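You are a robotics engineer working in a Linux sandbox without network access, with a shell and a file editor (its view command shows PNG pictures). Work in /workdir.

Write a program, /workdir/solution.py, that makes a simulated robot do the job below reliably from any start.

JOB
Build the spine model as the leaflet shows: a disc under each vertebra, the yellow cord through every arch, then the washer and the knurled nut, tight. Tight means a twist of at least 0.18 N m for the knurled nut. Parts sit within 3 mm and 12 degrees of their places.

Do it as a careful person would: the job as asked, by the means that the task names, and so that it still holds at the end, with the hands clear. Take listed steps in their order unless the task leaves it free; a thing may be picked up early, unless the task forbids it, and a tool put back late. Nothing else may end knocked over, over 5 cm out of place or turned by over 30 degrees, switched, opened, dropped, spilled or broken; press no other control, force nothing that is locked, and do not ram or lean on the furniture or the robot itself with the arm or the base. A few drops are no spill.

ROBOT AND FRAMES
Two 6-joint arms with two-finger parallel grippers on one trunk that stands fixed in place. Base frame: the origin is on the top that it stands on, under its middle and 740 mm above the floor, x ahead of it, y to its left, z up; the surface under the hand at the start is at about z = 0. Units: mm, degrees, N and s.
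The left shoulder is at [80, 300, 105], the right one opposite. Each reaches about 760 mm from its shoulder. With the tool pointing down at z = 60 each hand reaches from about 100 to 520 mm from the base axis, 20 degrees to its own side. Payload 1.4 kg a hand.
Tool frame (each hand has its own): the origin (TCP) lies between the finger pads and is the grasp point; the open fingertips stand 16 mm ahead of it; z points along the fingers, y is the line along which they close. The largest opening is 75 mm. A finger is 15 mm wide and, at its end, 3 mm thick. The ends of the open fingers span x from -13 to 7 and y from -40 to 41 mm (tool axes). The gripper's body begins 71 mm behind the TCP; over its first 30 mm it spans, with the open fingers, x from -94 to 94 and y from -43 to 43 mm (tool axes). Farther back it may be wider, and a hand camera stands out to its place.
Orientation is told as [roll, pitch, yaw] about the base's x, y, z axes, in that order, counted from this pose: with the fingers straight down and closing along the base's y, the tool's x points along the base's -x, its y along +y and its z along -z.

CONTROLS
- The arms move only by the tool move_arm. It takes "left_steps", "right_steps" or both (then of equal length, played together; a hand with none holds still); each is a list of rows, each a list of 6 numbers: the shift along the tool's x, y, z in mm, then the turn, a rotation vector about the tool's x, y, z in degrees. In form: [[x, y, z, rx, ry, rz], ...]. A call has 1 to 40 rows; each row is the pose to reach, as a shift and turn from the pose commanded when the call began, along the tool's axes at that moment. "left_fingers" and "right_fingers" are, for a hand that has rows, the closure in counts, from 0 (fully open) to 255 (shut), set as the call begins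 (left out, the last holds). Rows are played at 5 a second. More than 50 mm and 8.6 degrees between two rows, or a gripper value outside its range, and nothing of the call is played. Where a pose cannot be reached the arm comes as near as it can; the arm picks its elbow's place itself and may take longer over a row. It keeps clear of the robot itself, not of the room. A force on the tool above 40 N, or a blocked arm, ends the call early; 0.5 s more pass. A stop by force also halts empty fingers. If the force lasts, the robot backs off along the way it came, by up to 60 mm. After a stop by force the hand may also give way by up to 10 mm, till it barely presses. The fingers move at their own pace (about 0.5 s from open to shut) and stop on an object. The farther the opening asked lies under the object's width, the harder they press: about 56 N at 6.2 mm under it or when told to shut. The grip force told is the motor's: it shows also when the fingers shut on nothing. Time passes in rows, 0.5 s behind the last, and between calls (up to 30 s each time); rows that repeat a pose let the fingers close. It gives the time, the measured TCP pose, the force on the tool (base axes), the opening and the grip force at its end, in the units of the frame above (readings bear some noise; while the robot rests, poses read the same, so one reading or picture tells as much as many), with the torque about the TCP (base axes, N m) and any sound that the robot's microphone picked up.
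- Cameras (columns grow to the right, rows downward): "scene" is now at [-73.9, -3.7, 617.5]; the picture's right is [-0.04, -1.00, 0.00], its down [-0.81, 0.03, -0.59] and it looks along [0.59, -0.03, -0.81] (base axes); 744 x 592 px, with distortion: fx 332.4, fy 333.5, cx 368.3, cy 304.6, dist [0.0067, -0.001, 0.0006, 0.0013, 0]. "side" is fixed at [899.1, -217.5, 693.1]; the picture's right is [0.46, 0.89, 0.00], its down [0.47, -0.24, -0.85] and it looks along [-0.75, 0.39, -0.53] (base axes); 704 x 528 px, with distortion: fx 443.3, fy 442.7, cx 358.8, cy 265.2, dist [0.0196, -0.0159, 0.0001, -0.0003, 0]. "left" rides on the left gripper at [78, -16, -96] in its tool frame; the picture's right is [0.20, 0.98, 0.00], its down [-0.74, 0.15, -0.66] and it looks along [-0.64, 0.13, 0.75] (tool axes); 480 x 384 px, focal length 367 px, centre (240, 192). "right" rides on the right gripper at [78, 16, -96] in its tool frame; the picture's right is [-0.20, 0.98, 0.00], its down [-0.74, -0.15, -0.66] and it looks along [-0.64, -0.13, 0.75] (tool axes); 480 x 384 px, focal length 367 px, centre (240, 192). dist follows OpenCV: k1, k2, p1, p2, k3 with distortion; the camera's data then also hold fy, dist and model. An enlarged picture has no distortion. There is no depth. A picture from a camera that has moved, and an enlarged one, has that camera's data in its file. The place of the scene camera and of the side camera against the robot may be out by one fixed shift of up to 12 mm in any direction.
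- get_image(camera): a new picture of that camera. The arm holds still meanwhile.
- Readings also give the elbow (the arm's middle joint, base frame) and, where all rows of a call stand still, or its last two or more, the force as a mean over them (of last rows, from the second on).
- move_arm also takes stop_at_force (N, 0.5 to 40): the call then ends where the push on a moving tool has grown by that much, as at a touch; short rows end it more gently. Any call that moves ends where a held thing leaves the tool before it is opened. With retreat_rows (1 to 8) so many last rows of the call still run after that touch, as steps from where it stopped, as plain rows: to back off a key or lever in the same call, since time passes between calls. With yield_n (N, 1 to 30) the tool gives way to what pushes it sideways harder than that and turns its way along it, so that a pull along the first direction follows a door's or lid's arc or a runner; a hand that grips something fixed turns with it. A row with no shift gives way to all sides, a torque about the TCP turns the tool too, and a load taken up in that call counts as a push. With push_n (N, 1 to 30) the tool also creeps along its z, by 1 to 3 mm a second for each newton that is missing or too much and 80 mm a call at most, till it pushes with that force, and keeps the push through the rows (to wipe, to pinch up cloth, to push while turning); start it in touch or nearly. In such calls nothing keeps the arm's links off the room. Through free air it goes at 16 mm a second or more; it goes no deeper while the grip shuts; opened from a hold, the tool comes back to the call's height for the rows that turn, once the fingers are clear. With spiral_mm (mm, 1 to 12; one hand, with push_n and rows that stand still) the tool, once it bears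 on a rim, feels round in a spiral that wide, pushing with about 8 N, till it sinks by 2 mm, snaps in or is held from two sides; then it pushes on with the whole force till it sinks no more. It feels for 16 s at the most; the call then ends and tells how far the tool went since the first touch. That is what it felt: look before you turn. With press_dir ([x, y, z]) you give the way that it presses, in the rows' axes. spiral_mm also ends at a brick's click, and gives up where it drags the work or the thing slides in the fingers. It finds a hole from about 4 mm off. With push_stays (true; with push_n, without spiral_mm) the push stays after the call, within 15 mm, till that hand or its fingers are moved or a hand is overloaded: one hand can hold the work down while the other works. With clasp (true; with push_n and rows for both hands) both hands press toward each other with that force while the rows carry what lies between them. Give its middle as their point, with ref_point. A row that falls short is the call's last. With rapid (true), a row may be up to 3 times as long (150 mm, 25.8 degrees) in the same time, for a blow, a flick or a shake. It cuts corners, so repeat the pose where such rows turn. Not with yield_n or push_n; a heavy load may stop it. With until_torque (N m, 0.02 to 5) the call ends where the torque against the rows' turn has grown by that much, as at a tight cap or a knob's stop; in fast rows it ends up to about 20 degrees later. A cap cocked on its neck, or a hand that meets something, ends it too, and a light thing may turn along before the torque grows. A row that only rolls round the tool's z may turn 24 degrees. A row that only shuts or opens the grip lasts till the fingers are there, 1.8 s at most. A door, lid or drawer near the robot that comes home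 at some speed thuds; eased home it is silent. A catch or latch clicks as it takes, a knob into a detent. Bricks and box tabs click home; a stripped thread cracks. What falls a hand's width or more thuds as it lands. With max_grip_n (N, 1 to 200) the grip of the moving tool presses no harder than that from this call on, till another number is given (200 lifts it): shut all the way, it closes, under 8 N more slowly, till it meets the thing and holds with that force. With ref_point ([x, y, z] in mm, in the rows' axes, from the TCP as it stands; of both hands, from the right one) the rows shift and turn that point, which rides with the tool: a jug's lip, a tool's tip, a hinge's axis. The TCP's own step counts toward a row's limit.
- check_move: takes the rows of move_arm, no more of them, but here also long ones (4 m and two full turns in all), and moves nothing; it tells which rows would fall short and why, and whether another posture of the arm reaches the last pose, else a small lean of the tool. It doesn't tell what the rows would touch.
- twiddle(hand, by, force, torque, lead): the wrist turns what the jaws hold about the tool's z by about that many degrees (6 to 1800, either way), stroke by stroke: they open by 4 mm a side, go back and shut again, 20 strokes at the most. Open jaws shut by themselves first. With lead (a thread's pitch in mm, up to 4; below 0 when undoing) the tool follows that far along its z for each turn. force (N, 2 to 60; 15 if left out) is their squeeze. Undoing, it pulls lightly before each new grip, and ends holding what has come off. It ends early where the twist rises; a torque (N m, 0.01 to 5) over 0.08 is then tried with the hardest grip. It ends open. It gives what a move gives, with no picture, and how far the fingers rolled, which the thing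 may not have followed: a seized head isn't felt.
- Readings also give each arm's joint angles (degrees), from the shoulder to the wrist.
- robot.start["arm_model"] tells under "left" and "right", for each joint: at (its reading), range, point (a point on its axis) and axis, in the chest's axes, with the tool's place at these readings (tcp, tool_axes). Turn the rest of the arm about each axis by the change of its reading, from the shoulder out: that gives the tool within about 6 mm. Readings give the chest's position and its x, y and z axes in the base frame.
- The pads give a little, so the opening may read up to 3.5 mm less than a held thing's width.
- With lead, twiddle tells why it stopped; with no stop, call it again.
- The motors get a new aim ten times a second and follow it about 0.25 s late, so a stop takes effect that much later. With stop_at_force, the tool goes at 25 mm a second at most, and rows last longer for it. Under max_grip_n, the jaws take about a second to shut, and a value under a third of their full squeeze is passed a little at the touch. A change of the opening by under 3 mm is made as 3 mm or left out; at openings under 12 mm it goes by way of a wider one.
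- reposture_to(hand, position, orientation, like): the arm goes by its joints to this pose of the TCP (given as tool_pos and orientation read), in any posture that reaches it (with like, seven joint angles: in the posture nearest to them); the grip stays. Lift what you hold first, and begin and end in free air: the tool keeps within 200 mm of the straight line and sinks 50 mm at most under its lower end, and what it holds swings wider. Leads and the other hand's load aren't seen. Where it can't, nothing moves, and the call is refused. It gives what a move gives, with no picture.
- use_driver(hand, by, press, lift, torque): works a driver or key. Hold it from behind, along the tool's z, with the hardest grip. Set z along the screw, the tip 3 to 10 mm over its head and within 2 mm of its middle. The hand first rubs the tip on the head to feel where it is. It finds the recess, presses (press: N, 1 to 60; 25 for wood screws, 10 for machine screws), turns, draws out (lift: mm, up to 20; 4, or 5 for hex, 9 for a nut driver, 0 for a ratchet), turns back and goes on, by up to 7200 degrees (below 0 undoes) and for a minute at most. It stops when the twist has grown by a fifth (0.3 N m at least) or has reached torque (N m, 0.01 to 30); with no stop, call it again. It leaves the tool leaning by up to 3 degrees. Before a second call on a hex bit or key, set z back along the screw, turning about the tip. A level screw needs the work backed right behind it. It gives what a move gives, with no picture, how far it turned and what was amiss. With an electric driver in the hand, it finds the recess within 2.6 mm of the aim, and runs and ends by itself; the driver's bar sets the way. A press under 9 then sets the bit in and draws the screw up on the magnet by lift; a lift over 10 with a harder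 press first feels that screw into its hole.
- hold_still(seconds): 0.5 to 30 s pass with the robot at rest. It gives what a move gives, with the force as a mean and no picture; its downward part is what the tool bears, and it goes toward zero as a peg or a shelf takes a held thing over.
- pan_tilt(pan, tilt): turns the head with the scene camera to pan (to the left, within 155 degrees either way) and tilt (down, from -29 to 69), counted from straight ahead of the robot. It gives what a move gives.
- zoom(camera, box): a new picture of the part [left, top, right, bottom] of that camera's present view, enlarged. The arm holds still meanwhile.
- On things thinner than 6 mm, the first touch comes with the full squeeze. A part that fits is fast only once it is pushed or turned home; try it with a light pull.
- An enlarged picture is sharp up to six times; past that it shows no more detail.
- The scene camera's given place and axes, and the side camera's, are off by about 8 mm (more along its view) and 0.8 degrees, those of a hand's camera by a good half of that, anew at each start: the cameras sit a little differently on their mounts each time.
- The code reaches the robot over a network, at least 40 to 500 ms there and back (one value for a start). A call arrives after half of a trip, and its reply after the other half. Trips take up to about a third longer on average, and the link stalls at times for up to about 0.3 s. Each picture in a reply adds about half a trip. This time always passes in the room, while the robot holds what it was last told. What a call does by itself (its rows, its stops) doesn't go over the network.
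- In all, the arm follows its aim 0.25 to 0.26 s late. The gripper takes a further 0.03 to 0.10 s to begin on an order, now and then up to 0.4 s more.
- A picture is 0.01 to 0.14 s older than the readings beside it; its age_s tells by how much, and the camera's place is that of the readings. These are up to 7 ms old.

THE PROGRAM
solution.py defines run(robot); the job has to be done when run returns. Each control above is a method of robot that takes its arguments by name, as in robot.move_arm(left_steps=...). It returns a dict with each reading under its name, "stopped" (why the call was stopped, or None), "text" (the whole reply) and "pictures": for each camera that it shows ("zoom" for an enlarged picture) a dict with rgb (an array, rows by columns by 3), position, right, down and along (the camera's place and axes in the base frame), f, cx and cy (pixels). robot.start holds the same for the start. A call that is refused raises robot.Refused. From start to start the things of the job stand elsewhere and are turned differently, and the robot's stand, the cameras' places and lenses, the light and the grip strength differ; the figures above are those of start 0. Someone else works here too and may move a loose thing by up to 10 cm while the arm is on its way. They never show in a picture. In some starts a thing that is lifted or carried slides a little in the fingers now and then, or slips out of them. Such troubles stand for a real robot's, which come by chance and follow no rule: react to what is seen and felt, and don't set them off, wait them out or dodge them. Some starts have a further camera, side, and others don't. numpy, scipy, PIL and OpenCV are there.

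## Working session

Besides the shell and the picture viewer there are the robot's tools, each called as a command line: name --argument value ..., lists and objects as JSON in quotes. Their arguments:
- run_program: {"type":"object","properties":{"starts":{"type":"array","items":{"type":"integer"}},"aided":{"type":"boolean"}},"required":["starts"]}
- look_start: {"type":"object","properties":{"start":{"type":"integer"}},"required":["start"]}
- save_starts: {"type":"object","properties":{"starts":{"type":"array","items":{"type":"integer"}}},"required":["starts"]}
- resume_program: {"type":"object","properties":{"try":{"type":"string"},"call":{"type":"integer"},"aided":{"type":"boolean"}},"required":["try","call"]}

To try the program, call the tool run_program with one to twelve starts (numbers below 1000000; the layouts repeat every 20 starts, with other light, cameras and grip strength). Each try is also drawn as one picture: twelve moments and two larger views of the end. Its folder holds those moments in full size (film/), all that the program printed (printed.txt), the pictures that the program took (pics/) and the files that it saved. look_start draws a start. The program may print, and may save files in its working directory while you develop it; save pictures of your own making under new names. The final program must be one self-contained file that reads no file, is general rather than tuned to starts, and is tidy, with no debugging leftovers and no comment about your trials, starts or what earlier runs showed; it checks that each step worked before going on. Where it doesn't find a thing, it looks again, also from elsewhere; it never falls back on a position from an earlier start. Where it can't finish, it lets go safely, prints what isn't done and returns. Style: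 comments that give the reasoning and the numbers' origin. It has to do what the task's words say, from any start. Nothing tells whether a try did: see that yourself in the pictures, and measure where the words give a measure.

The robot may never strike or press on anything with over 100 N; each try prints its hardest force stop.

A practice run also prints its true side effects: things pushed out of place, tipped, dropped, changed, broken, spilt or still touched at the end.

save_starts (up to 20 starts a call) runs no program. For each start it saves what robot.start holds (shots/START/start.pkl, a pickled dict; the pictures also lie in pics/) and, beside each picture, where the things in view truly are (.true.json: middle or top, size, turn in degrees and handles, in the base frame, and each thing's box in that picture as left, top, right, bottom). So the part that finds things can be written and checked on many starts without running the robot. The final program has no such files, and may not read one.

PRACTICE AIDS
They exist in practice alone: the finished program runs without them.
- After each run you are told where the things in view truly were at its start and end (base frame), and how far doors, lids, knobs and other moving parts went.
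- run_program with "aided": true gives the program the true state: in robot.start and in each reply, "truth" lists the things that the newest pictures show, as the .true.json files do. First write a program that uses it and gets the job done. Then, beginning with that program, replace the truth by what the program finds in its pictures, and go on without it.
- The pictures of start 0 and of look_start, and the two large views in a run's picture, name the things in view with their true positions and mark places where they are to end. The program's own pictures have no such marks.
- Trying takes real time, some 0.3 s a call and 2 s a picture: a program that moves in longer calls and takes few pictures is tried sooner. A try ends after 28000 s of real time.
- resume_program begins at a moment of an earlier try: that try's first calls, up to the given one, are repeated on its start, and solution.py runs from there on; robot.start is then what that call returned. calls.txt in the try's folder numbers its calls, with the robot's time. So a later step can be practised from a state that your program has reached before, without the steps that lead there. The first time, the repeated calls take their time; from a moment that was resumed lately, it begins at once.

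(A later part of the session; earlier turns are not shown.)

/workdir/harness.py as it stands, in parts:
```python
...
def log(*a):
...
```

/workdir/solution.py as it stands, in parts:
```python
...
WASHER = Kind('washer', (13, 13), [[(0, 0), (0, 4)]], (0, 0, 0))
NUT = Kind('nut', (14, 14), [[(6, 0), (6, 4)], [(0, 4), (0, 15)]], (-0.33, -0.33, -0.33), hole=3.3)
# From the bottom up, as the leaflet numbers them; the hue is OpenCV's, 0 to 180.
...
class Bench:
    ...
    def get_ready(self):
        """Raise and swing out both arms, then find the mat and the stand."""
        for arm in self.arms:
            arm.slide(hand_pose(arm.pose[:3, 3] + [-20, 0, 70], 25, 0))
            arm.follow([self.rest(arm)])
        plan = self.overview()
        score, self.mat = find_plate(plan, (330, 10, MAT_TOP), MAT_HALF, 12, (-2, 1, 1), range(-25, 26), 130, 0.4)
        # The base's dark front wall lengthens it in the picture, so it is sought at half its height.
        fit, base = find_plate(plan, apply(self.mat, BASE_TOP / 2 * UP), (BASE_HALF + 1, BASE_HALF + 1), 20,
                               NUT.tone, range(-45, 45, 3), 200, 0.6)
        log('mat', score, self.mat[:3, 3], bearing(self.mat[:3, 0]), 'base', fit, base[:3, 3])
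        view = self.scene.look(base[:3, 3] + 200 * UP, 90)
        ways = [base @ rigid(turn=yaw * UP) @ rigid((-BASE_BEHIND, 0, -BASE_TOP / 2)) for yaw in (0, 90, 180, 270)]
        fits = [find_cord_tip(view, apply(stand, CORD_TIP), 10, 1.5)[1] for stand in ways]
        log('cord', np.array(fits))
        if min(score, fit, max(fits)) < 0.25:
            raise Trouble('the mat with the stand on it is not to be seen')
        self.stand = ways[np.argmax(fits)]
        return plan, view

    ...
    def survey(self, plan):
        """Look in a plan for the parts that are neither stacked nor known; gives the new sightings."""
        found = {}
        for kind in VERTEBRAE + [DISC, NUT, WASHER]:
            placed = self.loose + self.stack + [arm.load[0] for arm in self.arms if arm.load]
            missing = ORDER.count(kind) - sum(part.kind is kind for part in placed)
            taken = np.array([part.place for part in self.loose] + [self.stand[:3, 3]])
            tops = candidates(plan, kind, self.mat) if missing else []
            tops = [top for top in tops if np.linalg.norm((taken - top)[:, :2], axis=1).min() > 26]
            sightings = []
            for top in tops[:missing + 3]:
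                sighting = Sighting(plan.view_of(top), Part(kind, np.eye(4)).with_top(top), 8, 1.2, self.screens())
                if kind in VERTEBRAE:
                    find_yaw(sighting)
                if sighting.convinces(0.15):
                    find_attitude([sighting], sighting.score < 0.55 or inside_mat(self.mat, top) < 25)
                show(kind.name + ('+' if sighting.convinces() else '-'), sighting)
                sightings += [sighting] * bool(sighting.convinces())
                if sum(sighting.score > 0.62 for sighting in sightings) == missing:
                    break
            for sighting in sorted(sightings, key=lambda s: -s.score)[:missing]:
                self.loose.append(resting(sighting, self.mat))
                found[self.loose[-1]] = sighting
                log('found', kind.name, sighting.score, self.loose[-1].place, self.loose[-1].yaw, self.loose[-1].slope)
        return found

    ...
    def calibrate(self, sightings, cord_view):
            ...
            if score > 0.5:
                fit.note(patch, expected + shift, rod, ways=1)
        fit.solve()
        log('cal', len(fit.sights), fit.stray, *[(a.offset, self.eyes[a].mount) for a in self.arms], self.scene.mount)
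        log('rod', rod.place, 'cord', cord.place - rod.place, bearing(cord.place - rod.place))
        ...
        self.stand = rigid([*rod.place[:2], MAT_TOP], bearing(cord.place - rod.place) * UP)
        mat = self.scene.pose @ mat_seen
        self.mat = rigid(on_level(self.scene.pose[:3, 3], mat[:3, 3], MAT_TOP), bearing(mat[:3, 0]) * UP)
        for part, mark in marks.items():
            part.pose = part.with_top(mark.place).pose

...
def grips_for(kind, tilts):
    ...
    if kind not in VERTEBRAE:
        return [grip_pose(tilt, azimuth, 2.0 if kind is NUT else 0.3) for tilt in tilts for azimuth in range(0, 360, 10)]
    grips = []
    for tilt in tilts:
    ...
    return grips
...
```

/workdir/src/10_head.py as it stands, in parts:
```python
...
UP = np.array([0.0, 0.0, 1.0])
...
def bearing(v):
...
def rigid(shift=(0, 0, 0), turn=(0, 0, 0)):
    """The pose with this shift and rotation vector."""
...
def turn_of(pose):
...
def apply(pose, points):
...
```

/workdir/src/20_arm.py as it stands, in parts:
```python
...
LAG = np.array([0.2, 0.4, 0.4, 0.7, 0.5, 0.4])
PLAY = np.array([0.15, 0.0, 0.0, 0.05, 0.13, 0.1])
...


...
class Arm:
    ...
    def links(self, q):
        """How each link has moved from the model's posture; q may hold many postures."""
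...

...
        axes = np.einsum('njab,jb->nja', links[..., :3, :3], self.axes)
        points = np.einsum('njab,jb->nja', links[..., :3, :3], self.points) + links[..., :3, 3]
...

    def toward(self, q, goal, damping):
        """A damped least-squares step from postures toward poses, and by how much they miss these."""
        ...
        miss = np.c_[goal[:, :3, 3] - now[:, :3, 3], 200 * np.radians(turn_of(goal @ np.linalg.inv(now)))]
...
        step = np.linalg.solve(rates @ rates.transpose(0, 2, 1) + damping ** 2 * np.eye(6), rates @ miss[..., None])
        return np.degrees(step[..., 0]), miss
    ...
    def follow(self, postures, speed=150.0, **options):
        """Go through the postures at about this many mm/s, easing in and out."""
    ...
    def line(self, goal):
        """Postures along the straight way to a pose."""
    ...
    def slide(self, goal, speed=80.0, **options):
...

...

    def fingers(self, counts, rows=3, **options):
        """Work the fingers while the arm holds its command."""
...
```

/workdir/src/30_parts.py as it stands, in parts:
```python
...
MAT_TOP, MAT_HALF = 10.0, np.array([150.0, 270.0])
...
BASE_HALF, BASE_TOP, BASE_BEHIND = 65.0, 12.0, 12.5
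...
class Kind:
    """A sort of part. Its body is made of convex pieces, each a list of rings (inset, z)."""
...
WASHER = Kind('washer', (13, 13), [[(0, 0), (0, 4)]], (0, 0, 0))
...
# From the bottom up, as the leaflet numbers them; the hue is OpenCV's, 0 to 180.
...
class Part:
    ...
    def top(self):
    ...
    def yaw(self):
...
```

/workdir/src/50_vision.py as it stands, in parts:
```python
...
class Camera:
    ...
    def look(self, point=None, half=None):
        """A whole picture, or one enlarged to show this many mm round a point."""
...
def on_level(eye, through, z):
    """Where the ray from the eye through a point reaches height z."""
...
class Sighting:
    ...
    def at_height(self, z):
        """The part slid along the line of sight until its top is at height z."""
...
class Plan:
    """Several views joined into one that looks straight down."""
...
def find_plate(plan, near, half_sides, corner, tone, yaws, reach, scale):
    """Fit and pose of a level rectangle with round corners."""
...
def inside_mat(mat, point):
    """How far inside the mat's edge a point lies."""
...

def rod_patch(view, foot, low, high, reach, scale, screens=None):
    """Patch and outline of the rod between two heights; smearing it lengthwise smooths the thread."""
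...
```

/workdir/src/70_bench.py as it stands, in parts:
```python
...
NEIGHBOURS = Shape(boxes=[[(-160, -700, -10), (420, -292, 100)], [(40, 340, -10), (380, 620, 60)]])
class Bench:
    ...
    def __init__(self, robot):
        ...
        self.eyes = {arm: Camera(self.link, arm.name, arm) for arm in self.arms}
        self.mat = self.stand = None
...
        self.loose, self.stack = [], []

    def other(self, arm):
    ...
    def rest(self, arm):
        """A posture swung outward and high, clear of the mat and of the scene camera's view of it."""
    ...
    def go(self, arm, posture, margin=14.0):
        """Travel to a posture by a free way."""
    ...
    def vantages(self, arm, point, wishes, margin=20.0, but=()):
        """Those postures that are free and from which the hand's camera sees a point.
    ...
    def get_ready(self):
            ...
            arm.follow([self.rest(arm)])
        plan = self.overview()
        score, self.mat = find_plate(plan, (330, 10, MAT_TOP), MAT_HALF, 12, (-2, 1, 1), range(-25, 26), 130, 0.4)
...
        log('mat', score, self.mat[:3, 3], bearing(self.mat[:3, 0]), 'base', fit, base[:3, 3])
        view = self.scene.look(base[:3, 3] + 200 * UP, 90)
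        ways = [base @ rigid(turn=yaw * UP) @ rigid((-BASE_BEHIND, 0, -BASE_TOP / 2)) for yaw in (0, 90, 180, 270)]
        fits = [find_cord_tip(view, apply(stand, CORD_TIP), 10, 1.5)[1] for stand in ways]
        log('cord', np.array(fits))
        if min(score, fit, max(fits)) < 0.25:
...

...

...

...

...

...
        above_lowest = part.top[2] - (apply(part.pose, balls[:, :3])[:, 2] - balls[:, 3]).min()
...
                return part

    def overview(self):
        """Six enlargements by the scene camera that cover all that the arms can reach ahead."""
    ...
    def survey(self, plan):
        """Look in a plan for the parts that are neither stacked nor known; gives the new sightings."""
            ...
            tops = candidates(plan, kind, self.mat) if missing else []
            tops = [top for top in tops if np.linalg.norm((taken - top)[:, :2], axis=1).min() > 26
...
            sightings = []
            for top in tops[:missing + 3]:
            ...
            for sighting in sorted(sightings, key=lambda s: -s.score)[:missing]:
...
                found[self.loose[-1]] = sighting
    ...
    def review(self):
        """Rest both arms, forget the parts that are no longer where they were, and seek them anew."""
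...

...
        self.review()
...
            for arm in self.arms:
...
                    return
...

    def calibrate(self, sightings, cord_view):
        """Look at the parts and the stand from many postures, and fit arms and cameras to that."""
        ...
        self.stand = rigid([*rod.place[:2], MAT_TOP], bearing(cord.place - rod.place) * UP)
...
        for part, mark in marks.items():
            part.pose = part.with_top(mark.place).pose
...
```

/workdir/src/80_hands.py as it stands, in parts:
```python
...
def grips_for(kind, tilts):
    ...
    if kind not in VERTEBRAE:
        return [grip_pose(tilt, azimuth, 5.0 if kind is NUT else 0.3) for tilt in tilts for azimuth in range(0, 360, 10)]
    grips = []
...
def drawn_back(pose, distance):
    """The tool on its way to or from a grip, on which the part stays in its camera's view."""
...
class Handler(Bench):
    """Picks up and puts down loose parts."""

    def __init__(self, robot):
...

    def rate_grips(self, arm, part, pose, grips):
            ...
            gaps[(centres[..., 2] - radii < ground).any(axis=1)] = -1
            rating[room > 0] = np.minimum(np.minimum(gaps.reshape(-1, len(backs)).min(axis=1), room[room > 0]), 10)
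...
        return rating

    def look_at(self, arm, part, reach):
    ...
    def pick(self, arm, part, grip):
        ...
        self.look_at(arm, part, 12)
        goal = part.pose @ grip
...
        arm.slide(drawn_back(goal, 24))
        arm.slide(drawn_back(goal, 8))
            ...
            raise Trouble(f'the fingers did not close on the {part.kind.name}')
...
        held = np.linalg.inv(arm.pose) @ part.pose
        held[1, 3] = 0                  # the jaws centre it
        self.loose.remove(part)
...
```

```bash
cd /workdir
python3 - <<'E'
def sub(f,a,b,n=1):
    s=open(f).read(); assert s.count(a)>=1,(f,a); open(f,'w').write(s.replace(a,b,n))
# ---- arm
sub('src/20_arm.py','''PLAY = np.array([0.15, 0.0, 0.0, 0.05, 0.13, 0.1])
''','''PLAY = np.array([0.15, 0.0, 0.0, 0.05, 0.13, 0.1])
# N m for each radian that a motor is kept from its aim (from the force read while pressing).
STIFFNESS = np.array([80.0, 80.0, 80.0, 10.0, 10.0, 10.0])
''')
sub('src/20_arm.py','''    def toward(self, q, goal, damping):''','''    def rates(self, links):
        """The TCP's shift and the tool's turn for a radian of each joint."""
        axes = np.einsum('njab,jb->nja', links[..., :3, :3], self.axes)
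        points = np.einsum('njab,jb->nja', links[..., :3, :3], self.points) + links[..., :3, 3]
        return np.cross(axes, (links[:, 5] @ self.tool)[:, None, :3, 3] - points), axes

    def toward(self, q, goal, damping):''')
sub('src/20_arm.py','''        axes = np.einsum('njab,jb->nja', links[..., :3, :3], self.axes)
        points = np.einsum('njab,jb->nja', links[..., :3, :3], self.points) + links[..., :3, 3]
        rates = np.concatenate([np.cross(axes, now[:, None, :3, 3] - points), 200 * axes], axis=2)
''','''        shifts, axes = self.rates(links)
        rates = np.concatenate([shifts, 200 * axes], axis=2)
''')
sub('src/20_arm.py','''    def fingers(self, counts''','''    def press(self, pose, force):
        """Bear straight down on what the tool meets in this pose; the soft joints act as springs."""
        q = self.line(pose)[-1]
        levers = self.rates(self.links(q[None]))[0][0, :, 2] / 1000
        self.follow([q, q - np.degrees(force * levers / STIFFNESS)], 25, trim=False)

    def fingers(self, counts''')
# ---- parts
sub('src/30_parts.py',"NUT = Kind('nut', (14, 14), [[(6, 0), (6, 4)], [(0, 4), (0, 15)]], (-0.33, -0.33, -0.33), hole=3.3)",
 "NUT = Kind('nut', (13.7, 13.7), [[(5.7, 0), (5.7, 4)], [(1, 4), (0, 5), (0, 14), (1, 15)]], (-0.33,) * 3, hole=3.3)")
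# ---- bench
sub('src/70_bench.py','''        self.mat = self.stand = None
''','''        self.mat = self.stand = None
        self.base_seen = None           # the stand's base plate in the scene camera's frame
''')
sub('src/70_bench.py','''        # The base's dark front wall lengthens it in the picture, so it is sought at half its height.
        fit, base = find_plate(plan, apply(self.mat, BASE_TOP / 2 * UP), (BASE_HALF + 1, BASE_HALF + 1), 20,
                               NUT.tone, range(-45, 45, 3), 200, 0.6)
''','''        fit, base = self.find_base(plan, 0)
        self.base_seen = np.linalg.inv(self.scene.pose) @ base
''')
sub('src/70_bench.py','''    def overview(self):''','''    def find_base(self, plan, yaw):
        """Fit and pose of the stand's square base plate, turned by about this yaw."""
        # Its dark front wall lengthens it in the picture, so it is sought at half its height.
        plate = (BASE_HALF + 1, BASE_HALF + 1), 20, NUT.tone
        rough = find_plate(plan, apply(self.mat, BASE_TOP / 2 * UP), *plate, yaw + np.arange(-45, 45, 3), 200, 0.6)[1]
        return find_plate(plan, rough[:3, 3], *plate, bearing(rough[:3, 0]) + np.arange(-3, 3.1, 0.5), 5, 1.2)

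    def as_calibrated(self, seen, height):
        """A level pose that was noted in the scene camera's frame."""
        pose = self.scene.pose @ seen
        return rigid(on_level(self.scene.pose[:3, 3], pose[:3, 3], height), bearing(pose[:3, 0]) * UP)

    def move_stand(self, motion):
        self.stand = motion @ self.stand
        self.base_seen = np.linalg.inv(self.scene.pose) @ motion @ self.scene.pose @ self.base_seen
        for part in self.stack:
            part.pose = motion @ part.pose

    def ground(self, points, margin=0.0):
        """The height of table, mat or base plate under points; the margin widens the upper ones."""
        on_base = np.abs(apply(np.linalg.inv(self.stand), points) - [BASE_BEHIND, 0, 0])[..., :2].max(axis=-1)
        return MAT_TOP * (inside_mat(self.mat, points) > -margin) + BASE_TOP * (on_base < BASE_HALF + margin)

    def resting(self, sighting):
        """The sighted part at the height at which it can rest."""
        part, balls = sighting.part, sighting.kind.shape.balls
        above_lowest = part.top[2] - (apply(part.pose, balls[:, :3])[:, 2] - balls[:, 3]).min()
        for height in (MAT_TOP + BASE_TOP, MAT_TOP, 0):
            part = sighting.at_height(height + above_lowest)
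            # A part that leans near an edge has its low side down below that edge.
            if self.ground(part.place, 4 if part.slope < 5 else -25) >= height:
                return part

    def overview(self):''')
sub('src/70_bench.py','self.loose.append(resting(sighting, self.mat))','self.loose.append(self.resting(sighting))')
sub('src/70_bench.py','''axis=1).min() > 26]
''','''axis=1).min() > 26
                    and NEIGHBOURS.distance(apply(np.linalg.inv(self.mat), [top]))[0] > -15]
''')
sub('src/70_bench.py','''        plan = self.overview()
        for part in list(self.loose):''','''        plan = self.overview()
        before = self.as_calibrated(self.base_seen, MAT_TOP + BASE_TOP / 2)
        fit, base = self.find_base(plan, bearing(before[:3, 0]))
        motion = base @ np.linalg.inv(before)
        log('base', fit, base[:3, 3] - before[:3, 3], turn_of(motion)[2])
        # The plate's place and turn repeat to about 1.5 mm and 1 degree.
        if fit > 0.25 and max(np.linalg.norm(base[:3, 3] - before[:3, 3]), abs(turn_of(motion)[2])) > 3:
            self.move_stand(motion)
        for part in list(self.loose):''')
sub('src/70_bench.py','''    def calibrate(self''','''    def search(self, kind):
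        """Seek a missing part, if need be with the hands' cameras, which see behind the stand and the arms."""
        self.review()
        behind = apply(np.linalg.inv(self.mat), self.stand[:3, 3]) * [0, 1, 0] + [120, 0, 0]
        for x, y in ((None, None), (0, 130), (-170, 60), (100, 250), (-100, 280)):
            for arm in self.arms:
                if any(part.kind is kind for part in self.loose):
                    return
                point = apply(self.mat, behind if x is None else [x, y * arm.side, 0])
                wishes = [(distance, tilt, bearing(point - arm.points[0]) - swing * arm.side, 15)
                          for swing in (25, 0) for distance in (280, 240) for tilt in (5, 20, 35)]
                for posture in self.vantages(arm, point, wishes, but=[self.other(arm)])[:1]:
                    self.go(arm, posture)
                    self.survey(Plan([self.eyes[arm].look()]))

    def calibrate(self''')
sub('src/70_bench.py','''        mat = self.scene.pose @ mat_seen
        self.mat = rigid(on_level(self.scene.pose[:3, 3], mat[:3, 3], MAT_TOP), bearing(mat[:3, 0]) * UP)
''','''        self.mat = self.as_calibrated(mat_seen, MAT_TOP)
''')
s=open('src/50_vision.py').read(); a=s.index('def resting('); b=s.index('def rod_patch'); open('src/50_vision.py','w').write(s[:a]+s[b:])
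# ---- hands
sub('src/80_hands.py','2.0 if kind is NUT else 0.3','5.0 if kind is NUT else 0.3')
sub('src/80_hands.py','''    """Picks up and puts down loose parts."""
''','''    """Picks up and puts down loose parts."""

    def __init__(self, robot):
        super().__init__(robot)
        self.failed = []                # arm and tool pose of each grip that did not work
''')
sub('src/80_hands.py','''room[room > 0]), 10)
        return rating
''','''room[room > 0]), 10)
        for pose_then in (pose_then for arm_then, pose_then in self.failed if arm_then is arm):
            differ = np.linalg.inv(pose_then) @ pose @ np.array(grips)
            rating[(np.linalg.norm(differ[:, :3, 3], axis=1) < 12) & (np.linalg.norm(turn_of(differ), axis=1) < 18)] = -1
        return rating
''')
sub('src/80_hands.py','''        goal = part.pose @ grip
        arm.slide(drawn_back(goal, 24))''','''        goal = part.pose @ grip
        self.failed.append((arm, goal))
        arm.slide(drawn_back(goal, 24))''')
sub('src/80_hands.py','''        held = np.linalg.inv(arm.pose) @ part.pose
''','''        self.failed.pop()
        held = np.linalg.inv(arm.pose) @ part.pose
''')
E
sed -n '/def sight_held/,/def line_up/p' src/90_job.py | head -5
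```

```text
    def sight_held(self, camera, part, reach, across):
        """A held part and the rod's nearest point as one picture shows them, and its level cross axis."""
        view = camera.look(part.place - 8 * UP, part.kind.shape.high[0] * 0.7 + 26)
        screens, axes = self.screens([ROD, CORD, *self.stack]), np.eye(3)[:2 + (part.kind in VERTEBRAE)]
        patch, outline = rod_patch(view, self.stand[:3, 3], max(ROD_TOP - 40, self.seat + 3), ROD_TOP - 3, 4, 5.0, screens)
```

```bash
cd /workdir && ls && wc -l src/*.py && cat src/10_head.py src/20_arm.py
```

```text
build.py
cal1.py
cal2.py
calx.py
dev.py
e1.py
e2.py
e3.py
e4.py
e5.py
e6.py
geo.py
geo2.py
harness.py
kin.py
mont.py
o
pics
runs
shots
show.py
solution.py
src
start0
x1.py
x2.py
x3.py
x4.py
x5.py
x6.py
xa.py
xl.py
xlib.py
   84 src/10_head.py
  251 src/20_arm.py
  121 src/30_parts.py
  123 src/40_space.py
  446 src/50_vision.py
   58 src/60_calibration.py
  282 src/70_bench.py
  156 src/80_hands.py
  215 src/90_job.py
 1736 total
"""Build the spine model: discs and vertebrae onto the rod, then washer and nut.

Units are mm, degrees, N and N m; poses are 4 x 4 matrices in the base frame.
"""
from functools import cached_property

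import cv2
import numpy as np
from scipy import ndimage
from scipy.optimize import least_squares
from scipy.spatial import cKDTree
from scipy.spatial.distance import cdist
from scipy.spatial.transform import Rotation

UP = np.array([0.0, 0.0, 1.0])


class Trouble(Exception):
    """A step did not work out; the caller may look again and retry."""


# ---------------------------------------------------------------- geometry

def unit(v):
    return v / np.maximum(np.linalg.norm(v, axis=-1, keepdims=True), 1e-9)


def wrap(angle):
    return (angle + 180.0) % 360.0 - 180.0


def level(azimuth):
    """The horizontal unit vector with this azimuth."""
    a = np.radians(azimuth)
    return np.stack([np.cos(a), np.sin(a), 0 * a], axis=-1)


def bearing(v):
    return np.degrees(np.arctan2(v[1], v[0]))


def rigid(shift=(0, 0, 0), turn=(0, 0, 0)):
    """The pose with this shift and rotation vector."""
    pose = np.eye(4)
    pose[:3, :3] = Rotation.from_rotvec(turn, degrees=True).as_matrix()
    pose[:3, 3] = shift
    return pose


def turn_of(pose):
    return Rotation.from_matrix(pose[..., :3, :3]).as_rotvec(degrees=True)


def apply(pose, points):
    return np.asarray(points, float) @ pose[:3, :3].T + pose[:3, 3]


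def moved(pose, shift):
    return rigid(shift) @ pose


def turned(pose, turn, centre):
    """The pose after a turn about a point, both given in the base frame."""
    return rigid(centre, turn) @ rigid(-np.asarray(centre)) @ pose


def tool_pose(position, roll_pitch_yaw):
    pose = rigid(position)
    pose[:3, :3] = Rotation.from_euler('xyz', roll_pitch_yaw, degrees=True).as_matrix() * [-1, 1, -1]
    return pose


def hand_pose(position, tilt, azimuth):
    """Jaws closing level; the fingers lean from straight down toward the azimuth."""
    return tool_pose(position, [0, -tilt, azimuth])


def between(start, end, count):
    """Poses on the straight way from start to end, both included."""
    turn = turn_of(end @ np.linalg.inv(start))
    shift = end[:3, 3] - start[:3, 3]
    return np.array([moved(turned(start, s * turn, start[:3, 3]), s * shift)
                     for s in np.linspace(0, 1, count)])


# -------------------------------------------------------------------- arms

JOINTS = [0, 1, 3, 4, 5, 6]     # the third of the seven listed joints is a dummy
# Friction leaves a motor this far behind its aim, and a link is a further PLAY behind
# its motor (degrees; measured by reversing each joint and watching with the hand camera).
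LAG = np.array([0.2, 0.4, 0.4, 0.7, 0.5, 0.4])
PLAY = np.array([0.15, 0.0, 0.0, 0.05, 0.13, 0.1])
# N m for each radian that a motor is kept from its aim (from the force read while pressing).
STIFFNESS = np.array([80.0, 80.0, 80.0, 10.0, 10.0, 10.0])


class Link:
    """The connection to the robot; it keeps the newest readings."""

    def __init__(self, robot):
        self.robot = robot
        self.reply = robot.start

    def call(self, control, **arguments):
        try:
            reply = getattr(self.robot, control)(**arguments)
        except self.robot.Refused as refusal:
            raise Trouble(f'{control} was refused: {refusal}') from None
        self.reply = {**self.reply, 'stopped': None, **reply}
        return reply


class Arm:
    """Kinematics and motion of one arm, in true joint angles.

    The true angles differ from the read ones by an offset that the calibration finds.
    Commands lead the wanted angles by the friction lag, so the soft arm keeps to its path.
    """

    def __init__(self, link, name):
        self.link, self.name = link, name
        self.side = 1 if name == 'left' else -1
        start = link.robot.start
        model = start['arm_model'][name]
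        chest = rigid(start['chest position'])
        chest[:3, :3] = np.transpose(start['chest axes'])
        self.home = np.array(model['at'])[JOINTS]
        self.range = np.array(model['range'])[JOINTS]
        self.points = apply(chest, np.array(model['point'])[JOINTS])
        self.axes = unit(np.array(model['axis'])[JOINTS] @ chest[:3, :3].T)
        tool = rigid(model['tcp'])
        tool[:3, :3] = Rotation.from_matrix(np.transpose(model['tool_axes'])).as_matrix()
        self.tool = chest @ tool
        self.twists = np.zeros((6, 4, 4))
        self.twists[:, :3, :3] = np.cross(np.eye(3), self.axes[:, None])
        self.twists[:, :3, 3] = np.cross(self.points, self.axes)
        self.offset = np.zeros(6)       # true minus read angles
        self.bias = np.zeros(6)         # middle of the friction band
        self.lag = LAG.copy()           # half its width
        self.doubt = np.tile(np.diag([0.4, 0.2]) ** 2, (6, 1, 1))       # covariance of these two
        self.lean = np.zeros(6)         # where in that band each command stands, -1 to 1
        self.slack = np.zeros(6)        # how far each link trails its motor
        self.load = None                # the held part and its pose in the tool frame
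        self.read = self.motor_angles()
        self.command, self.aim = None, self.q

    def links(self, q):
        """How each link has moved from the model's posture; q may hold many postures."""
        turn = np.radians(q - self.home)[..., None, None]
        out = np.eye(4) + np.sin(turn) * self.twists + (1 - np.cos(turn)) * (self.twists @ self.twists)
        for j in range(1, 6):
            out[..., j, :, :] = out[..., j - 1, :, :] @ out[..., j, :, :]
        return out

    def fk(self, q):
        return self.links(q)[..., 5, :, :] @ self.tool

    def rates(self, links):
        """The TCP's shift and the tool's turn for a radian of each joint."""
        axes = np.einsum('njab,jb->nja', links[..., :3, :3], self.axes)
        points = np.einsum('njab,jb->nja', links[..., :3, :3], self.points) + links[..., :3, 3]
        return np.cross(axes, (links[:, 5] @ self.tool)[:, None, :3, 3] - points), axes

    def toward(self, q, goal, damping):
        """A damped least-squares step from postures toward poses, and by how much they miss these."""
        links = self.links(q)
        now = links[:, 5] @ self.tool
        # A radian counts like 200 mm, about the length of the hand.
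        miss = np.c_[goal[:, :3, 3] - now[:, :3, 3], 200 * np.radians(turn_of(goal @ np.linalg.inv(now)))]
        shifts, axes = self.rates(links)
        rates = np.concatenate([shifts, 200 * axes], axis=2)
        step = np.linalg.solve(rates @ rates.transpose(0, 2, 1) + damping ** 2 * np.eye(6), rates @ miss[..., None])
        return np.degrees(step[..., 0]), miss

    def ik(self, poses, seed=None):
        """Postures for the poses, and how many degrees each stays inside the joint ranges."""
        goal = np.reshape(poses, (-1, 4, 4))
        q = np.tile(self.home if seed is None else seed, (len(goal), 1))
        if seed is None:
            away = (goal[:, :3, 3] - 150 * goal[:, :3, 2] - self.points[0]).T
            q[:, 0] = bearing(away) * np.sign(self.axes[0, 2])
            q[:, 5] = wrap(bearing(away) - bearing(goal[:, :3, 1].T) + 90) * np.sign(-self.axes[5, 2])
        for _ in range(40):
            step, miss = self.toward(q, goal, 5)
            if np.abs(miss).max() < 0.005:
                break
            q += step * np.minimum(1, 20 / (np.abs(step).max(axis=1, keepdims=True) + 1e-9))
        room = np.where(np.abs(miss).max(axis=1) < 0.3, self.room(q), -99.0)
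        return (q, room) if np.ndim(poses) == 3 else (q[0], room[0])

    def room(self, q):
        """Degrees left to the nearest joint limit, for the true and for the read angles."""
        low = self.range[:, 0] + np.maximum(self.offset, 0)
        high = self.range[:, 1] + np.minimum(self.offset, 0)
        return np.minimum(q - low, high - q).min(axis=-1)

    def reading(self, what):
        return self.link.reply[f'{self.name}_{what}']

    def motor_angles(self):
        """The joints' readings (good to 1 mrad), bettered by that of the tool's pose (good to 0.1 mm)."""
        angles = np.array(self.reading('joint angles'))[JOINTS]
        pose = tool_pose(self.reading('tool_pos'), self.reading('orientation'))
        return angles + self.toward(angles[None], pose[None], 100)[0][0]

    @property
    def q(self):
        return self.read - self.slack + self.offset

    @property
    def pose(self):
        return self.fk(self.q)

    @property
    def width(self):
        return self.reading('width')

    def update(self):
        read = self.motor_angles()
        self.slack = np.clip(self.slack + read - self.read, -PLAY, PLAY)
        self.read = read

    def resync(self):
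        """Make the commanded pose known again, which a cut-short call leaves open."""
        self.update()
        here = self.fk(self.read)
        angles = Rotation.from_matrix(here[:3, :3] * [-1, 1, -1]).as_euler('xyz', degrees=True)
        self.command = self.read.copy()
        try:
            self.link.call('reposture_to', hand=self.name, position=here[:3, 3].tolist(),
                           orientation=angles.tolist(), like=np.insert(self.read, 2, 0).tolist())
        except Trouble:
            # Refused close to the other arm; then the command is still about one lag ahead.
            self.command += self.bias + self.lean * self.lag
        self.update()
        self.lean = np.clip((self.command - self.read - self.bias) / self.lag, -1, 1)
        self.aim = self.q

    def play(self, path, trim=True, **options):
        """Run through the postures, a row each.

        With trim, what is left of the error corrects later commands; it must be off
        whenever the hand may bear on something, or the push would keep growing.
        """
        if self.command is None:
            self.resync()
        commands, before = [], self.q
        for q in path:
            # A joint that turns back by 0.1 degree has its command cross the whole band.
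            self.lean = np.clip(self.lean + (q - self.aim) / 0.05, -1, 1)
            self.aim = q
            commands.append(q - self.offset + self.bias + self.lean * (self.lag + PLAY))
        rows, last = [], self.command
        for command in commands:
            step = np.linalg.inv(self.fk(last)) @ self.fk(command)
            parts = int(max(np.linalg.norm(step[:3, 3]) / 48, np.linalg.norm(turn_of(step)) / 8.2)) + 1
            rows.extend(np.linspace(last, command, parts + 1)[1:])
            last = command
        # A row's turn is told from the call's start, so a call must stay well under 180 degrees.
        while rows:
            steps = np.linalg.inv(self.fk(self.command)) @ self.fk(np.array(rows[:40]))
            turns = turn_of(steps)
            count = np.argmax(np.r_[np.linalg.norm(turns, axis=1) > 150, True])
            steps = np.c_[steps[:, :3, 3], turns][:count]
            reply = self.link.call('move_arm', **{self.name + '_steps': steps.tolist()}, **options)
            self.command, rows = rows[count - 1], rows[count:]
            self.update()
            why = reply['stopped'] or next((key for key in reply if 'out of reach' in key), None)
            if why:
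                self.resync()
                raise Trouble(f'the {self.name} arm stopped: {why}')
        # Bias and lag drift with the posture, by about 0.2 and 0.06 degree over 40 degrees.
        self.doubt += np.diag([0.2, 0.06]) ** 2 * (np.abs(self.q - before).max() + 1) / 40
        if trim:
            self.trim()

    def trim(self):
        """Share the error left on each joint between its bias and its lag (a Kalman step)."""
        weights = np.c_[np.ones(6), self.lean] * (np.abs(self.lean) > 0.99)[:, None]
        spread = np.einsum('jab,jb->ja', self.doubt, weights)
        gain = spread / ((spread * weights).sum(axis=1, keepdims=True) + 0.03 ** 2)
        log('trim', self.name, self.q, self.lean, self.command - self.read, self.aim - self.q)
        change = gain * (self.aim - self.q)[:, None]
        # One odd reading must not spoil a lag; with the elbow nearly straight they are all odd.
        lag = np.clip(self.lag + np.clip(change[:, 1], -0.12, 0.12) * (self.q[2] > 50), 0.03, 1.4)
        self.bias = np.clip(self.bias + (change * weights).sum(axis=1) - self.lean * (lag - self.lag), -2.5, 2.5)
        self.lag = lag
        self.doubt -= gain[:, :, None] * spread[:, None, :]
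        self.aim = self.q

    def follow(self, postures, speed=150.0, **options):
        """Go through the postures at about this many mm/s, easing in and out."""
        way = np.vstack([self.aim, postures])
        poses = self.fk(way)
        steps = np.linalg.inv(poses[:-1]) @ poses[1:]
        # A degree of the hand or of a joint takes as long as 5 or 3.5 mm of travel.
        length = np.max([np.linalg.norm(steps[:, :3, 3], axis=1), 5 * np.linalg.norm(turn_of(steps), axis=1),
                         3.5 * np.abs(np.diff(way, axis=0)).max(axis=1)], axis=0)
        along = np.r_[0, np.cumsum(length + 1e-6)]
        count = int(along[-1] / (0.2 * speed)) + 1
        pace = np.convolve(np.ones(count), [1, 1, 1] if along[-1] > 10 else [1])
        at = along[-1] * np.cumsum(pace) / pace.sum()
        self.play(np.array([np.interp(at, along, joint) for joint in way.T]).T, **options)

    def line(self, goal):
        """Postures along the straight way to a pose."""
        postures, room = self.ik(between(self.fk(self.aim), goal, 9)[1:], self.aim)
        if room.min() < 0.5:
            raise Trouble(f'the {self.name} arm cannot reach along its way')
        return postures

    def slide(self, goal, speed=80.0, **options):
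        self.follow(self.line(goal), speed, **options)

    def press(self, pose, force):
        """Bear straight down on what the tool meets in this pose; the soft joints act as springs."""
        q = self.line(pose)[-1]
        levers = self.rates(self.links(q[None]))[0][0, :, 2] / 1000
        self.follow([q, q - np.degrees(force * levers / STIFFNESS)], 25, trim=False)

    def fingers(self, counts, rows=3, **options):
        """Work the fingers while the arm holds its command."""
        if self.command is None:
            self.resync()
        self.link.call('move_arm', **{self.name + '_steps': [[0] * 6] * rows,
                                      self.name + '_fingers': int(counts)}, **options)
        self.update()

    def open_to(self, width):
        self.fingers(counts_for(width))


def counts_for(width):
    """The crank makes the opening a curved function of the counts (read off the gripper)."""
    return int(np.interp(width, [0, 22, 37, 41, 51, 75], [255, 180, 130, 115, 80, 0]))
```

```bash
cd /workdir && cat src/30_parts.py src/40_space.py
```

```text
# ------------------------------------------------------------------ shapes

# Sizes were measured in enlarged pictures. A part's origin is the bottom of its hole;
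# a vertebra's x axis points to its arch. The stand's origin is under the rod, on the
# mat, and its x axis points to the cord.
MAT_TOP, MAT_HALF = 10.0, np.array([150.0, 270.0])
ROD_RADIUS, ROD_TOP, SEAT = 3.0, 238.0, 62.0
THREAD_RADIUS, THREAD_START, PITCH = 2.7, 220.0, 1.0
CORD_RADIUS, CORD_TOP, CORD_BEHIND = 5.0, 216.0, 30.5
CORD_TIP = np.array([CORD_BEHIND, 0, CORD_TOP])
BASE_HALF, BASE_TOP, BASE_BEHIND = 65.0, 12.0, 12.5


class Shape:
    """Upright elliptic drums (half axes, bottom, top), rods (ends, radius) and boxes."""

    def __init__(self, drums=(), rods=(), boxes=()):
        self.drums, self.boxes = drums, [np.array(box, float) for box in boxes]
        self.starts, self.ends, self.radii = (np.array([rod[k] for rod in rods], float) for k in range(3))
        corners = [[s * a, s * b, z] for a, b, *heights in drums for z in heights for s in (-1, 1)]
        corners += [end + s * r for *ends, r in zip(self.starts, self.ends, self.radii)
                    for end in ends for s in (-1, 1)]
        corners += [corner for box in self.boxes for corner in box]
        self.low, self.high = np.min(corners, axis=0), np.max(corners, axis=0)

    def distance(self, p):
        """Distance of points from the surface, below zero inside."""
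        found = []
        for a, b, bottom, top in self.drums:
            radial = np.hypot(p[:, 0], p[:, 1]) * (1 - 1 / (np.hypot(p[:, 0] / a, p[:, 1] / b) + 1e-9))
            found.append(beyond(np.c_[radial, np.maximum(bottom - p[:, 2], p[:, 2] - top)]))
        for low, high in self.boxes:
            found.append(beyond(np.maximum(low - p, p - high)))
        if len(self.radii):
            along = self.ends - self.starts
            apart = p[:, None] - self.starts
            share = np.clip((apart * along).sum(axis=2) / ((along ** 2).sum(axis=1) + 1e-9), 0, 1)
            found.append((np.linalg.norm(apart - share[..., None] * along, axis=2) - self.radii).min(axis=1))
        return np.min(found, axis=0)

    @cached_property
    def balls(self):
        """Balls (centre, radius) that stand for the shape where it is carried or hides something."""
        ring = level(np.arange(0, 360, 22.5))
        out = [[*spot, r] for start, end, r in zip(self.starts, self.ends, self.radii)
               for spot in np.linspace(start, end, int(np.linalg.norm(end - start) / (1.5 * r)) + 2)]
        for a, b, bottom, top in self.drums:
            r = min(a, (top - bottom) / 2)
            out += [[*(spot * [a - 2, b - 2, 0] + z * UP), 2] for z in (bottom + 2, top - 2) for spot in ring]
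            out += [[*(spot * [a - r, b - r, 0] + (top - r) * UP), r] for spot in ring[::2]]
        return np.array(out)


def beyond(gaps):
    return np.linalg.norm(np.maximum(gaps, 0), axis=-1) + np.minimum(gaps.max(axis=-1), 0)


class Kind:
    """A sort of part. Its body is made of convex pieces, each a list of rings (inset, z)."""

    def __init__(self, name, half_axes, pieces, tone, rods=(), hole=3.75, hue=None):
        self.name, self.half_axes, self.pieces = name, np.array(half_axes), pieces
        self.tone, self.hole, self.hue = np.array(tone, np.float32), hole, hue
        self.radius, self.height = half_axes[1], pieces[-1][-1][1]
        self.shape = Shape([(*(self.half_axes - min(rings)[0]), rings[0][1], rings[-1][1]) for rings in pieces], rods)


def hue_tone(hue):
    """Weights of the log colour channels under which this hue stands out."""
    return 0.8 * np.cos(np.radians(2 * hue - np.array([0, 120, 240])))


def vertebra(colour, half_width, wing, hue):
    rods = [((44, 0, 10), (67, 0, 7), 3.3), ((44, 0, 10), (67, 0, 13), 3.3)]
    for s in (-1, 1):
        joint = (28, 15.7 * s, 14)
        rods += [((12, 14 * s, 14), joint, 3.5), (joint, (44, 0, 10), 5), (joint, (34, wing * s, 16), 3.5),
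                 (joint, (39.6, 15.8 * s, 24), 3.9), ((44, 4 * s, 10), (44, 9 * s, 7), 3.5)]
    body = [[(1, 0), (0, 1.5), (2.5, 11.5)], [(2.5, 11.5), (0, 21.5), (1, 23)]]
    return Kind(colour + ' vertebra', (18.3, half_width), body, hue_tone(hue), rods, hue=hue)


DISC = Kind('disc', (20.5, 20.5), [[(2, 0), (0.5, 2), (0, 4), (0.5, 6), (2, 8)]], (0.6, 0.2, 0.2))
WASHER = Kind('washer', (13, 13), [[(0, 0), (0, 4)]], (0, 0, 0))
NUT = Kind('nut', (13.7, 13.7), [[(5.7, 0), (5.7, 4)], [(1, 4), (0, 5), (0, 14), (1, 15)]], (-0.33,) * 3, hole=3.3)
# From the bottom up, as the leaflet numbers them; the hue is OpenCV's, 0 to 180.
VERTEBRAE = [vertebra('purple', 24.5, 36.3, 138), vertebra('blue', 24.0, 38.3, 109),
             vertebra('green', 23.4, 41.1, 68), vertebra('orange', 22.6, 37.4, 11),
             vertebra('red', 21.7, 32.3, 0)]
ORDER = [kind for bone in VERTEBRAE for kind in (DISC, bone)] + [WASHER, NUT]

ROD = Shape(rods=[((0, 0, SEAT), (0, 0, ROD_TOP - 1), ROD_RADIUS)])
CORD = Shape(rods=[((CORD_BEHIND, 0, SEAT - 15), (CORD_BEHIND, 0, CORD_TOP - CORD_RADIUS), CORD_RADIUS)])
PEDESTAL = Shape(drums=[(24, 28, 0, SEAT)], rods=[((8, -33, 43), (8, 33, 43), 13)],
                 boxes=[[(BASE_BEHIND - BASE_HALF, -BASE_HALF, 0), (BASE_BEHIND + BASE_HALF, BASE_HALF, BASE_TOP)]])


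class Part:
    def __init__(self, kind, pose):
        self.kind, self.pose = kind, pose

    @property
    def place(self):
        return self.pose[:3, 3]

    @property
    def top(self):
        return apply(self.pose, self.kind.height * UP)

    def with_top(self, top):
        return Part(self.kind, moved(self.pose, top - self.top))

    @property
    def yaw(self):
        return bearing(self.pose[:3, 0])

    @property
    def slope(self):
        return np.degrees(np.arccos(min(1, self.pose[2, 2])))


# --------------------------------------------------------- keeping clear

# A finger in the tool frame, from pictures of one hand by the other: at each z its
# flared edge's x and its thickness. Its other edge runs straight, at FINGER_EDGE.
FINGER = [(16, -4, 3), (10, -9, 4.5), (5, -13, 5.5), (0, -17, 6.5), (-7, -23, 8), (-15, -31, 10),
          (-25, -42, 13), (-35, -54, 16), (-45, -68, 20), (-58, -91, 24)]
FINGER_EDGE = 7.0
LINK_BALLS = 11         # so many of an arm's balls, the last ones, lie behind the hand
# The hull of its last 36 mm as its own camera shows it, from the inner corner at that edge.
FINGERTIP = np.array([(-1.3, 0, 0), (0, 0, -1.3), (0, 2.5, 0), (-11, 0, 0), (-11, 2.5, 0), (0, -0.5, -16),
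                      (0, 5.5, -16), (0, -1, -36), (0, 8.9, -36), (-41, -1, -36)])


def hand_balls(side, width):
    """Balls (centre, radius) that fill the fingers, the gripper's body and its camera."""
    out = []
    for z, flare, thick in FINGER:
        r = thick / 2
        for x in np.linspace(flare + r, FINGER_EDGE - r, int((FINGER_EDGE - flare) / max(r * 1.3, 4)) + 1):
            out += [(x, s * (width / 2 + r), min(z, 16 - r), r) for s in (-1, 1)]
    out += [(-85, y, -69, 6) for y in range(-24, 25, 8)]
    out += [(x, y, -75, 12) for x in range(-72, 1, 14) for y in (-36, -18, 0, 18, 36)]
    out += [(-84, 0, -96, 15)] + [(-44, 0, z, 32) for z in (-110, -140, -170)]
    out += [(x, -side * (x + 14) * 0.18, -116, 7) for x in range(0, 75, 12)]
    return np.array(out + [(89, -side * 19, -110, 18)])


def arm_balls(arm, postures, width=None, load=None):
    """Centres (for each posture) and radii of the balls of hand and load, then of the links."""
    links = arm.links(postures)
    hand = hand_balls(arm.side, arm.width if width is None else width)
    if load:
        held = load[0].kind.shape.balls
        hand = np.vstack([hand, np.c_[apply(load[1], held[:, :3]), held[:, 3]]])
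    p = arm.points
    groups = [(5, apply(arm.tool, hand[:, :3]), hand[:, 3]),
              (3, np.array([p[3], p[4], p[4] + 25 * arm.axes[4]]), [48, 42, 42]),
              (2, np.linspace(p[2], p[3], 6)[:-1] + [0, 0, 30], [62, 45, 45, 45, 45]),
              (1, np.linspace(p[1], p[2], 5)[1:-1], [45] * 3)]
    centres = [balls @ links[:, j, :3, :3].transpose(0, 2, 1) + links[:, None, j, :3, 3] for j, balls, _ in groups]
    return np.concatenate(centres, axis=1), np.concatenate([radii for *_, radii in groups])


def clearance(arm, postures, things, width=None, load=None, floor=MAT_TOP):
    """For each posture, the least gap up to 40 mm to the things, each a (shape, pose) or the other arm."""
    centres, radii = arm_balls(arm, postures, width, load)
    gaps = np.minimum(centres[..., 2] - floor - radii, 40)
    for thing in things:
        if isinstance(thing, Arm):
            gaps[:, 0] = np.minimum(gaps[:, 0], arms_apart(arm, postures, thing, width, load))
            continue
        shape, pose = thing
        local = (centres - pose[:3, 3]) @ pose[:3, :3]
        near = np.maximum(shape.low - local, local - shape.high).max(axis=2) - radii < gaps
        if near.any():
            gaps[near] = np.minimum(gaps[near], shape.distance(local[near]) - np.broadcast_to(radii, near.shape)[near])
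    # The robot's guard also keeps the hand off its own upper arm and off a box round its base.
    elbow = arm.links(postures)[:, 1] @ np.r_[arm.points[2], 1]
    own = [np.linalg.norm(centres - arm.points[1] - s * (elbow[:, None, :3] - arm.points[1]), axis=2) - 55
           for s in (0, 0.2, 0.4, 0.6)]
    own.append(beyond(np.abs(centres - arm.points[0] * [1, 1, 0]) - [50, 112, 80]))
    gaps[:, :-LINK_BALLS] = np.minimum(gaps, np.min(own, axis=0) - radii)[:, :-LINK_BALLS]
    return gaps.min(axis=1)


def arms_apart(arm, postures, other, width=None, load=None):
    """The gap between the arms, both as it is and as the robot's own guard reckons it from the motors."""
    gaps = []
    for as_read in (0, 1):
        mine, my_radii = arm_balls(arm, postures - as_read * arm.offset, width, load)
        theirs, their_radii = arm_balls(other, other.q[None] - as_read * other.offset, load=other.load)
        theirs, their_radii = np.vstack([theirs[0], other.points[:2]]), np.r_[their_radii, 55, 55]
        apart = cdist(mine.reshape(-1, 3), theirs) - their_radii
        gaps.append((apart.min(axis=1).reshape(len(postures), -1) - my_radii).min(axis=1) - 5)
    return np.minimum(*gaps)


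def dense(way, step=1.5):
    """The corners of a way in joint space, joined by postures this many degrees apart."""
    legs = [np.linspace(a, b, int(np.abs(b - a).max() / step) + 2)[1:] for a, b in zip(way[:-1], way[1:])]
    return np.vstack(legs)


def find_way(arm, goal, things, margin=14.0):
    """Postures from here to the goal that keep the margin, or what the two ends have of it."""
    ends = np.array([arm.q, goal])
    at_ends = clearance(arm, ends, things, load=arm.load)

    def free(a, b):
        way = dense([a, b])
        # The margin is asked in full from 12 degrees away from either end.
        away = np.abs(way[:, None] - ends).max(axis=2) / 12
        needed = np.minimum(margin, (at_ends - 1 + away * (margin - np.minimum(at_ends, 0))).min(axis=1))
        return all((clearance(arm, way[k::4], things, load=arm.load) >= needed[k::4]).all()
                   for k in range(min(4, len(way))))

    if free(*ends):
        return dense(ends)
    # Two trees grow from the ends toward random postures, mostly near the direct way.
    random = np.random.default_rng(0)
    trees = [[[ends[0]]], [[ends[1]]]]
    for attempt in range(700):
        near = ends[0] + random.random() * (ends[1] - ends[0])
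        target = near + random.normal(size=6) * (10 + attempt / 10) + [0, -10, 10, 0, 0, 0]
        if arm.room(target) < 3 or clearance(arm, target[None], things, load=arm.load)[0] < margin:
            continue
        reached = []
        for tree in trees:
            branch = min(tree, key=lambda b: np.abs(b[-1] - target).max())
            for start in (tree[0], branch)[:1 + (branch is not tree[0])]:
                if free(start[-1], target):
                    tree.append(start + [target])
                    reached.append(tree[-1])
                    break
        if len(reached) == 2:
            way = reached[0] + reached[1][-2::-1]
            for k in range(len(way) - 2, 0, -1):
                if free(way[k - 1], way[k + 1]):
                    del way[k]
            return dense(way)
    raise Trouble(f'the {arm.name} arm finds no free way')
```

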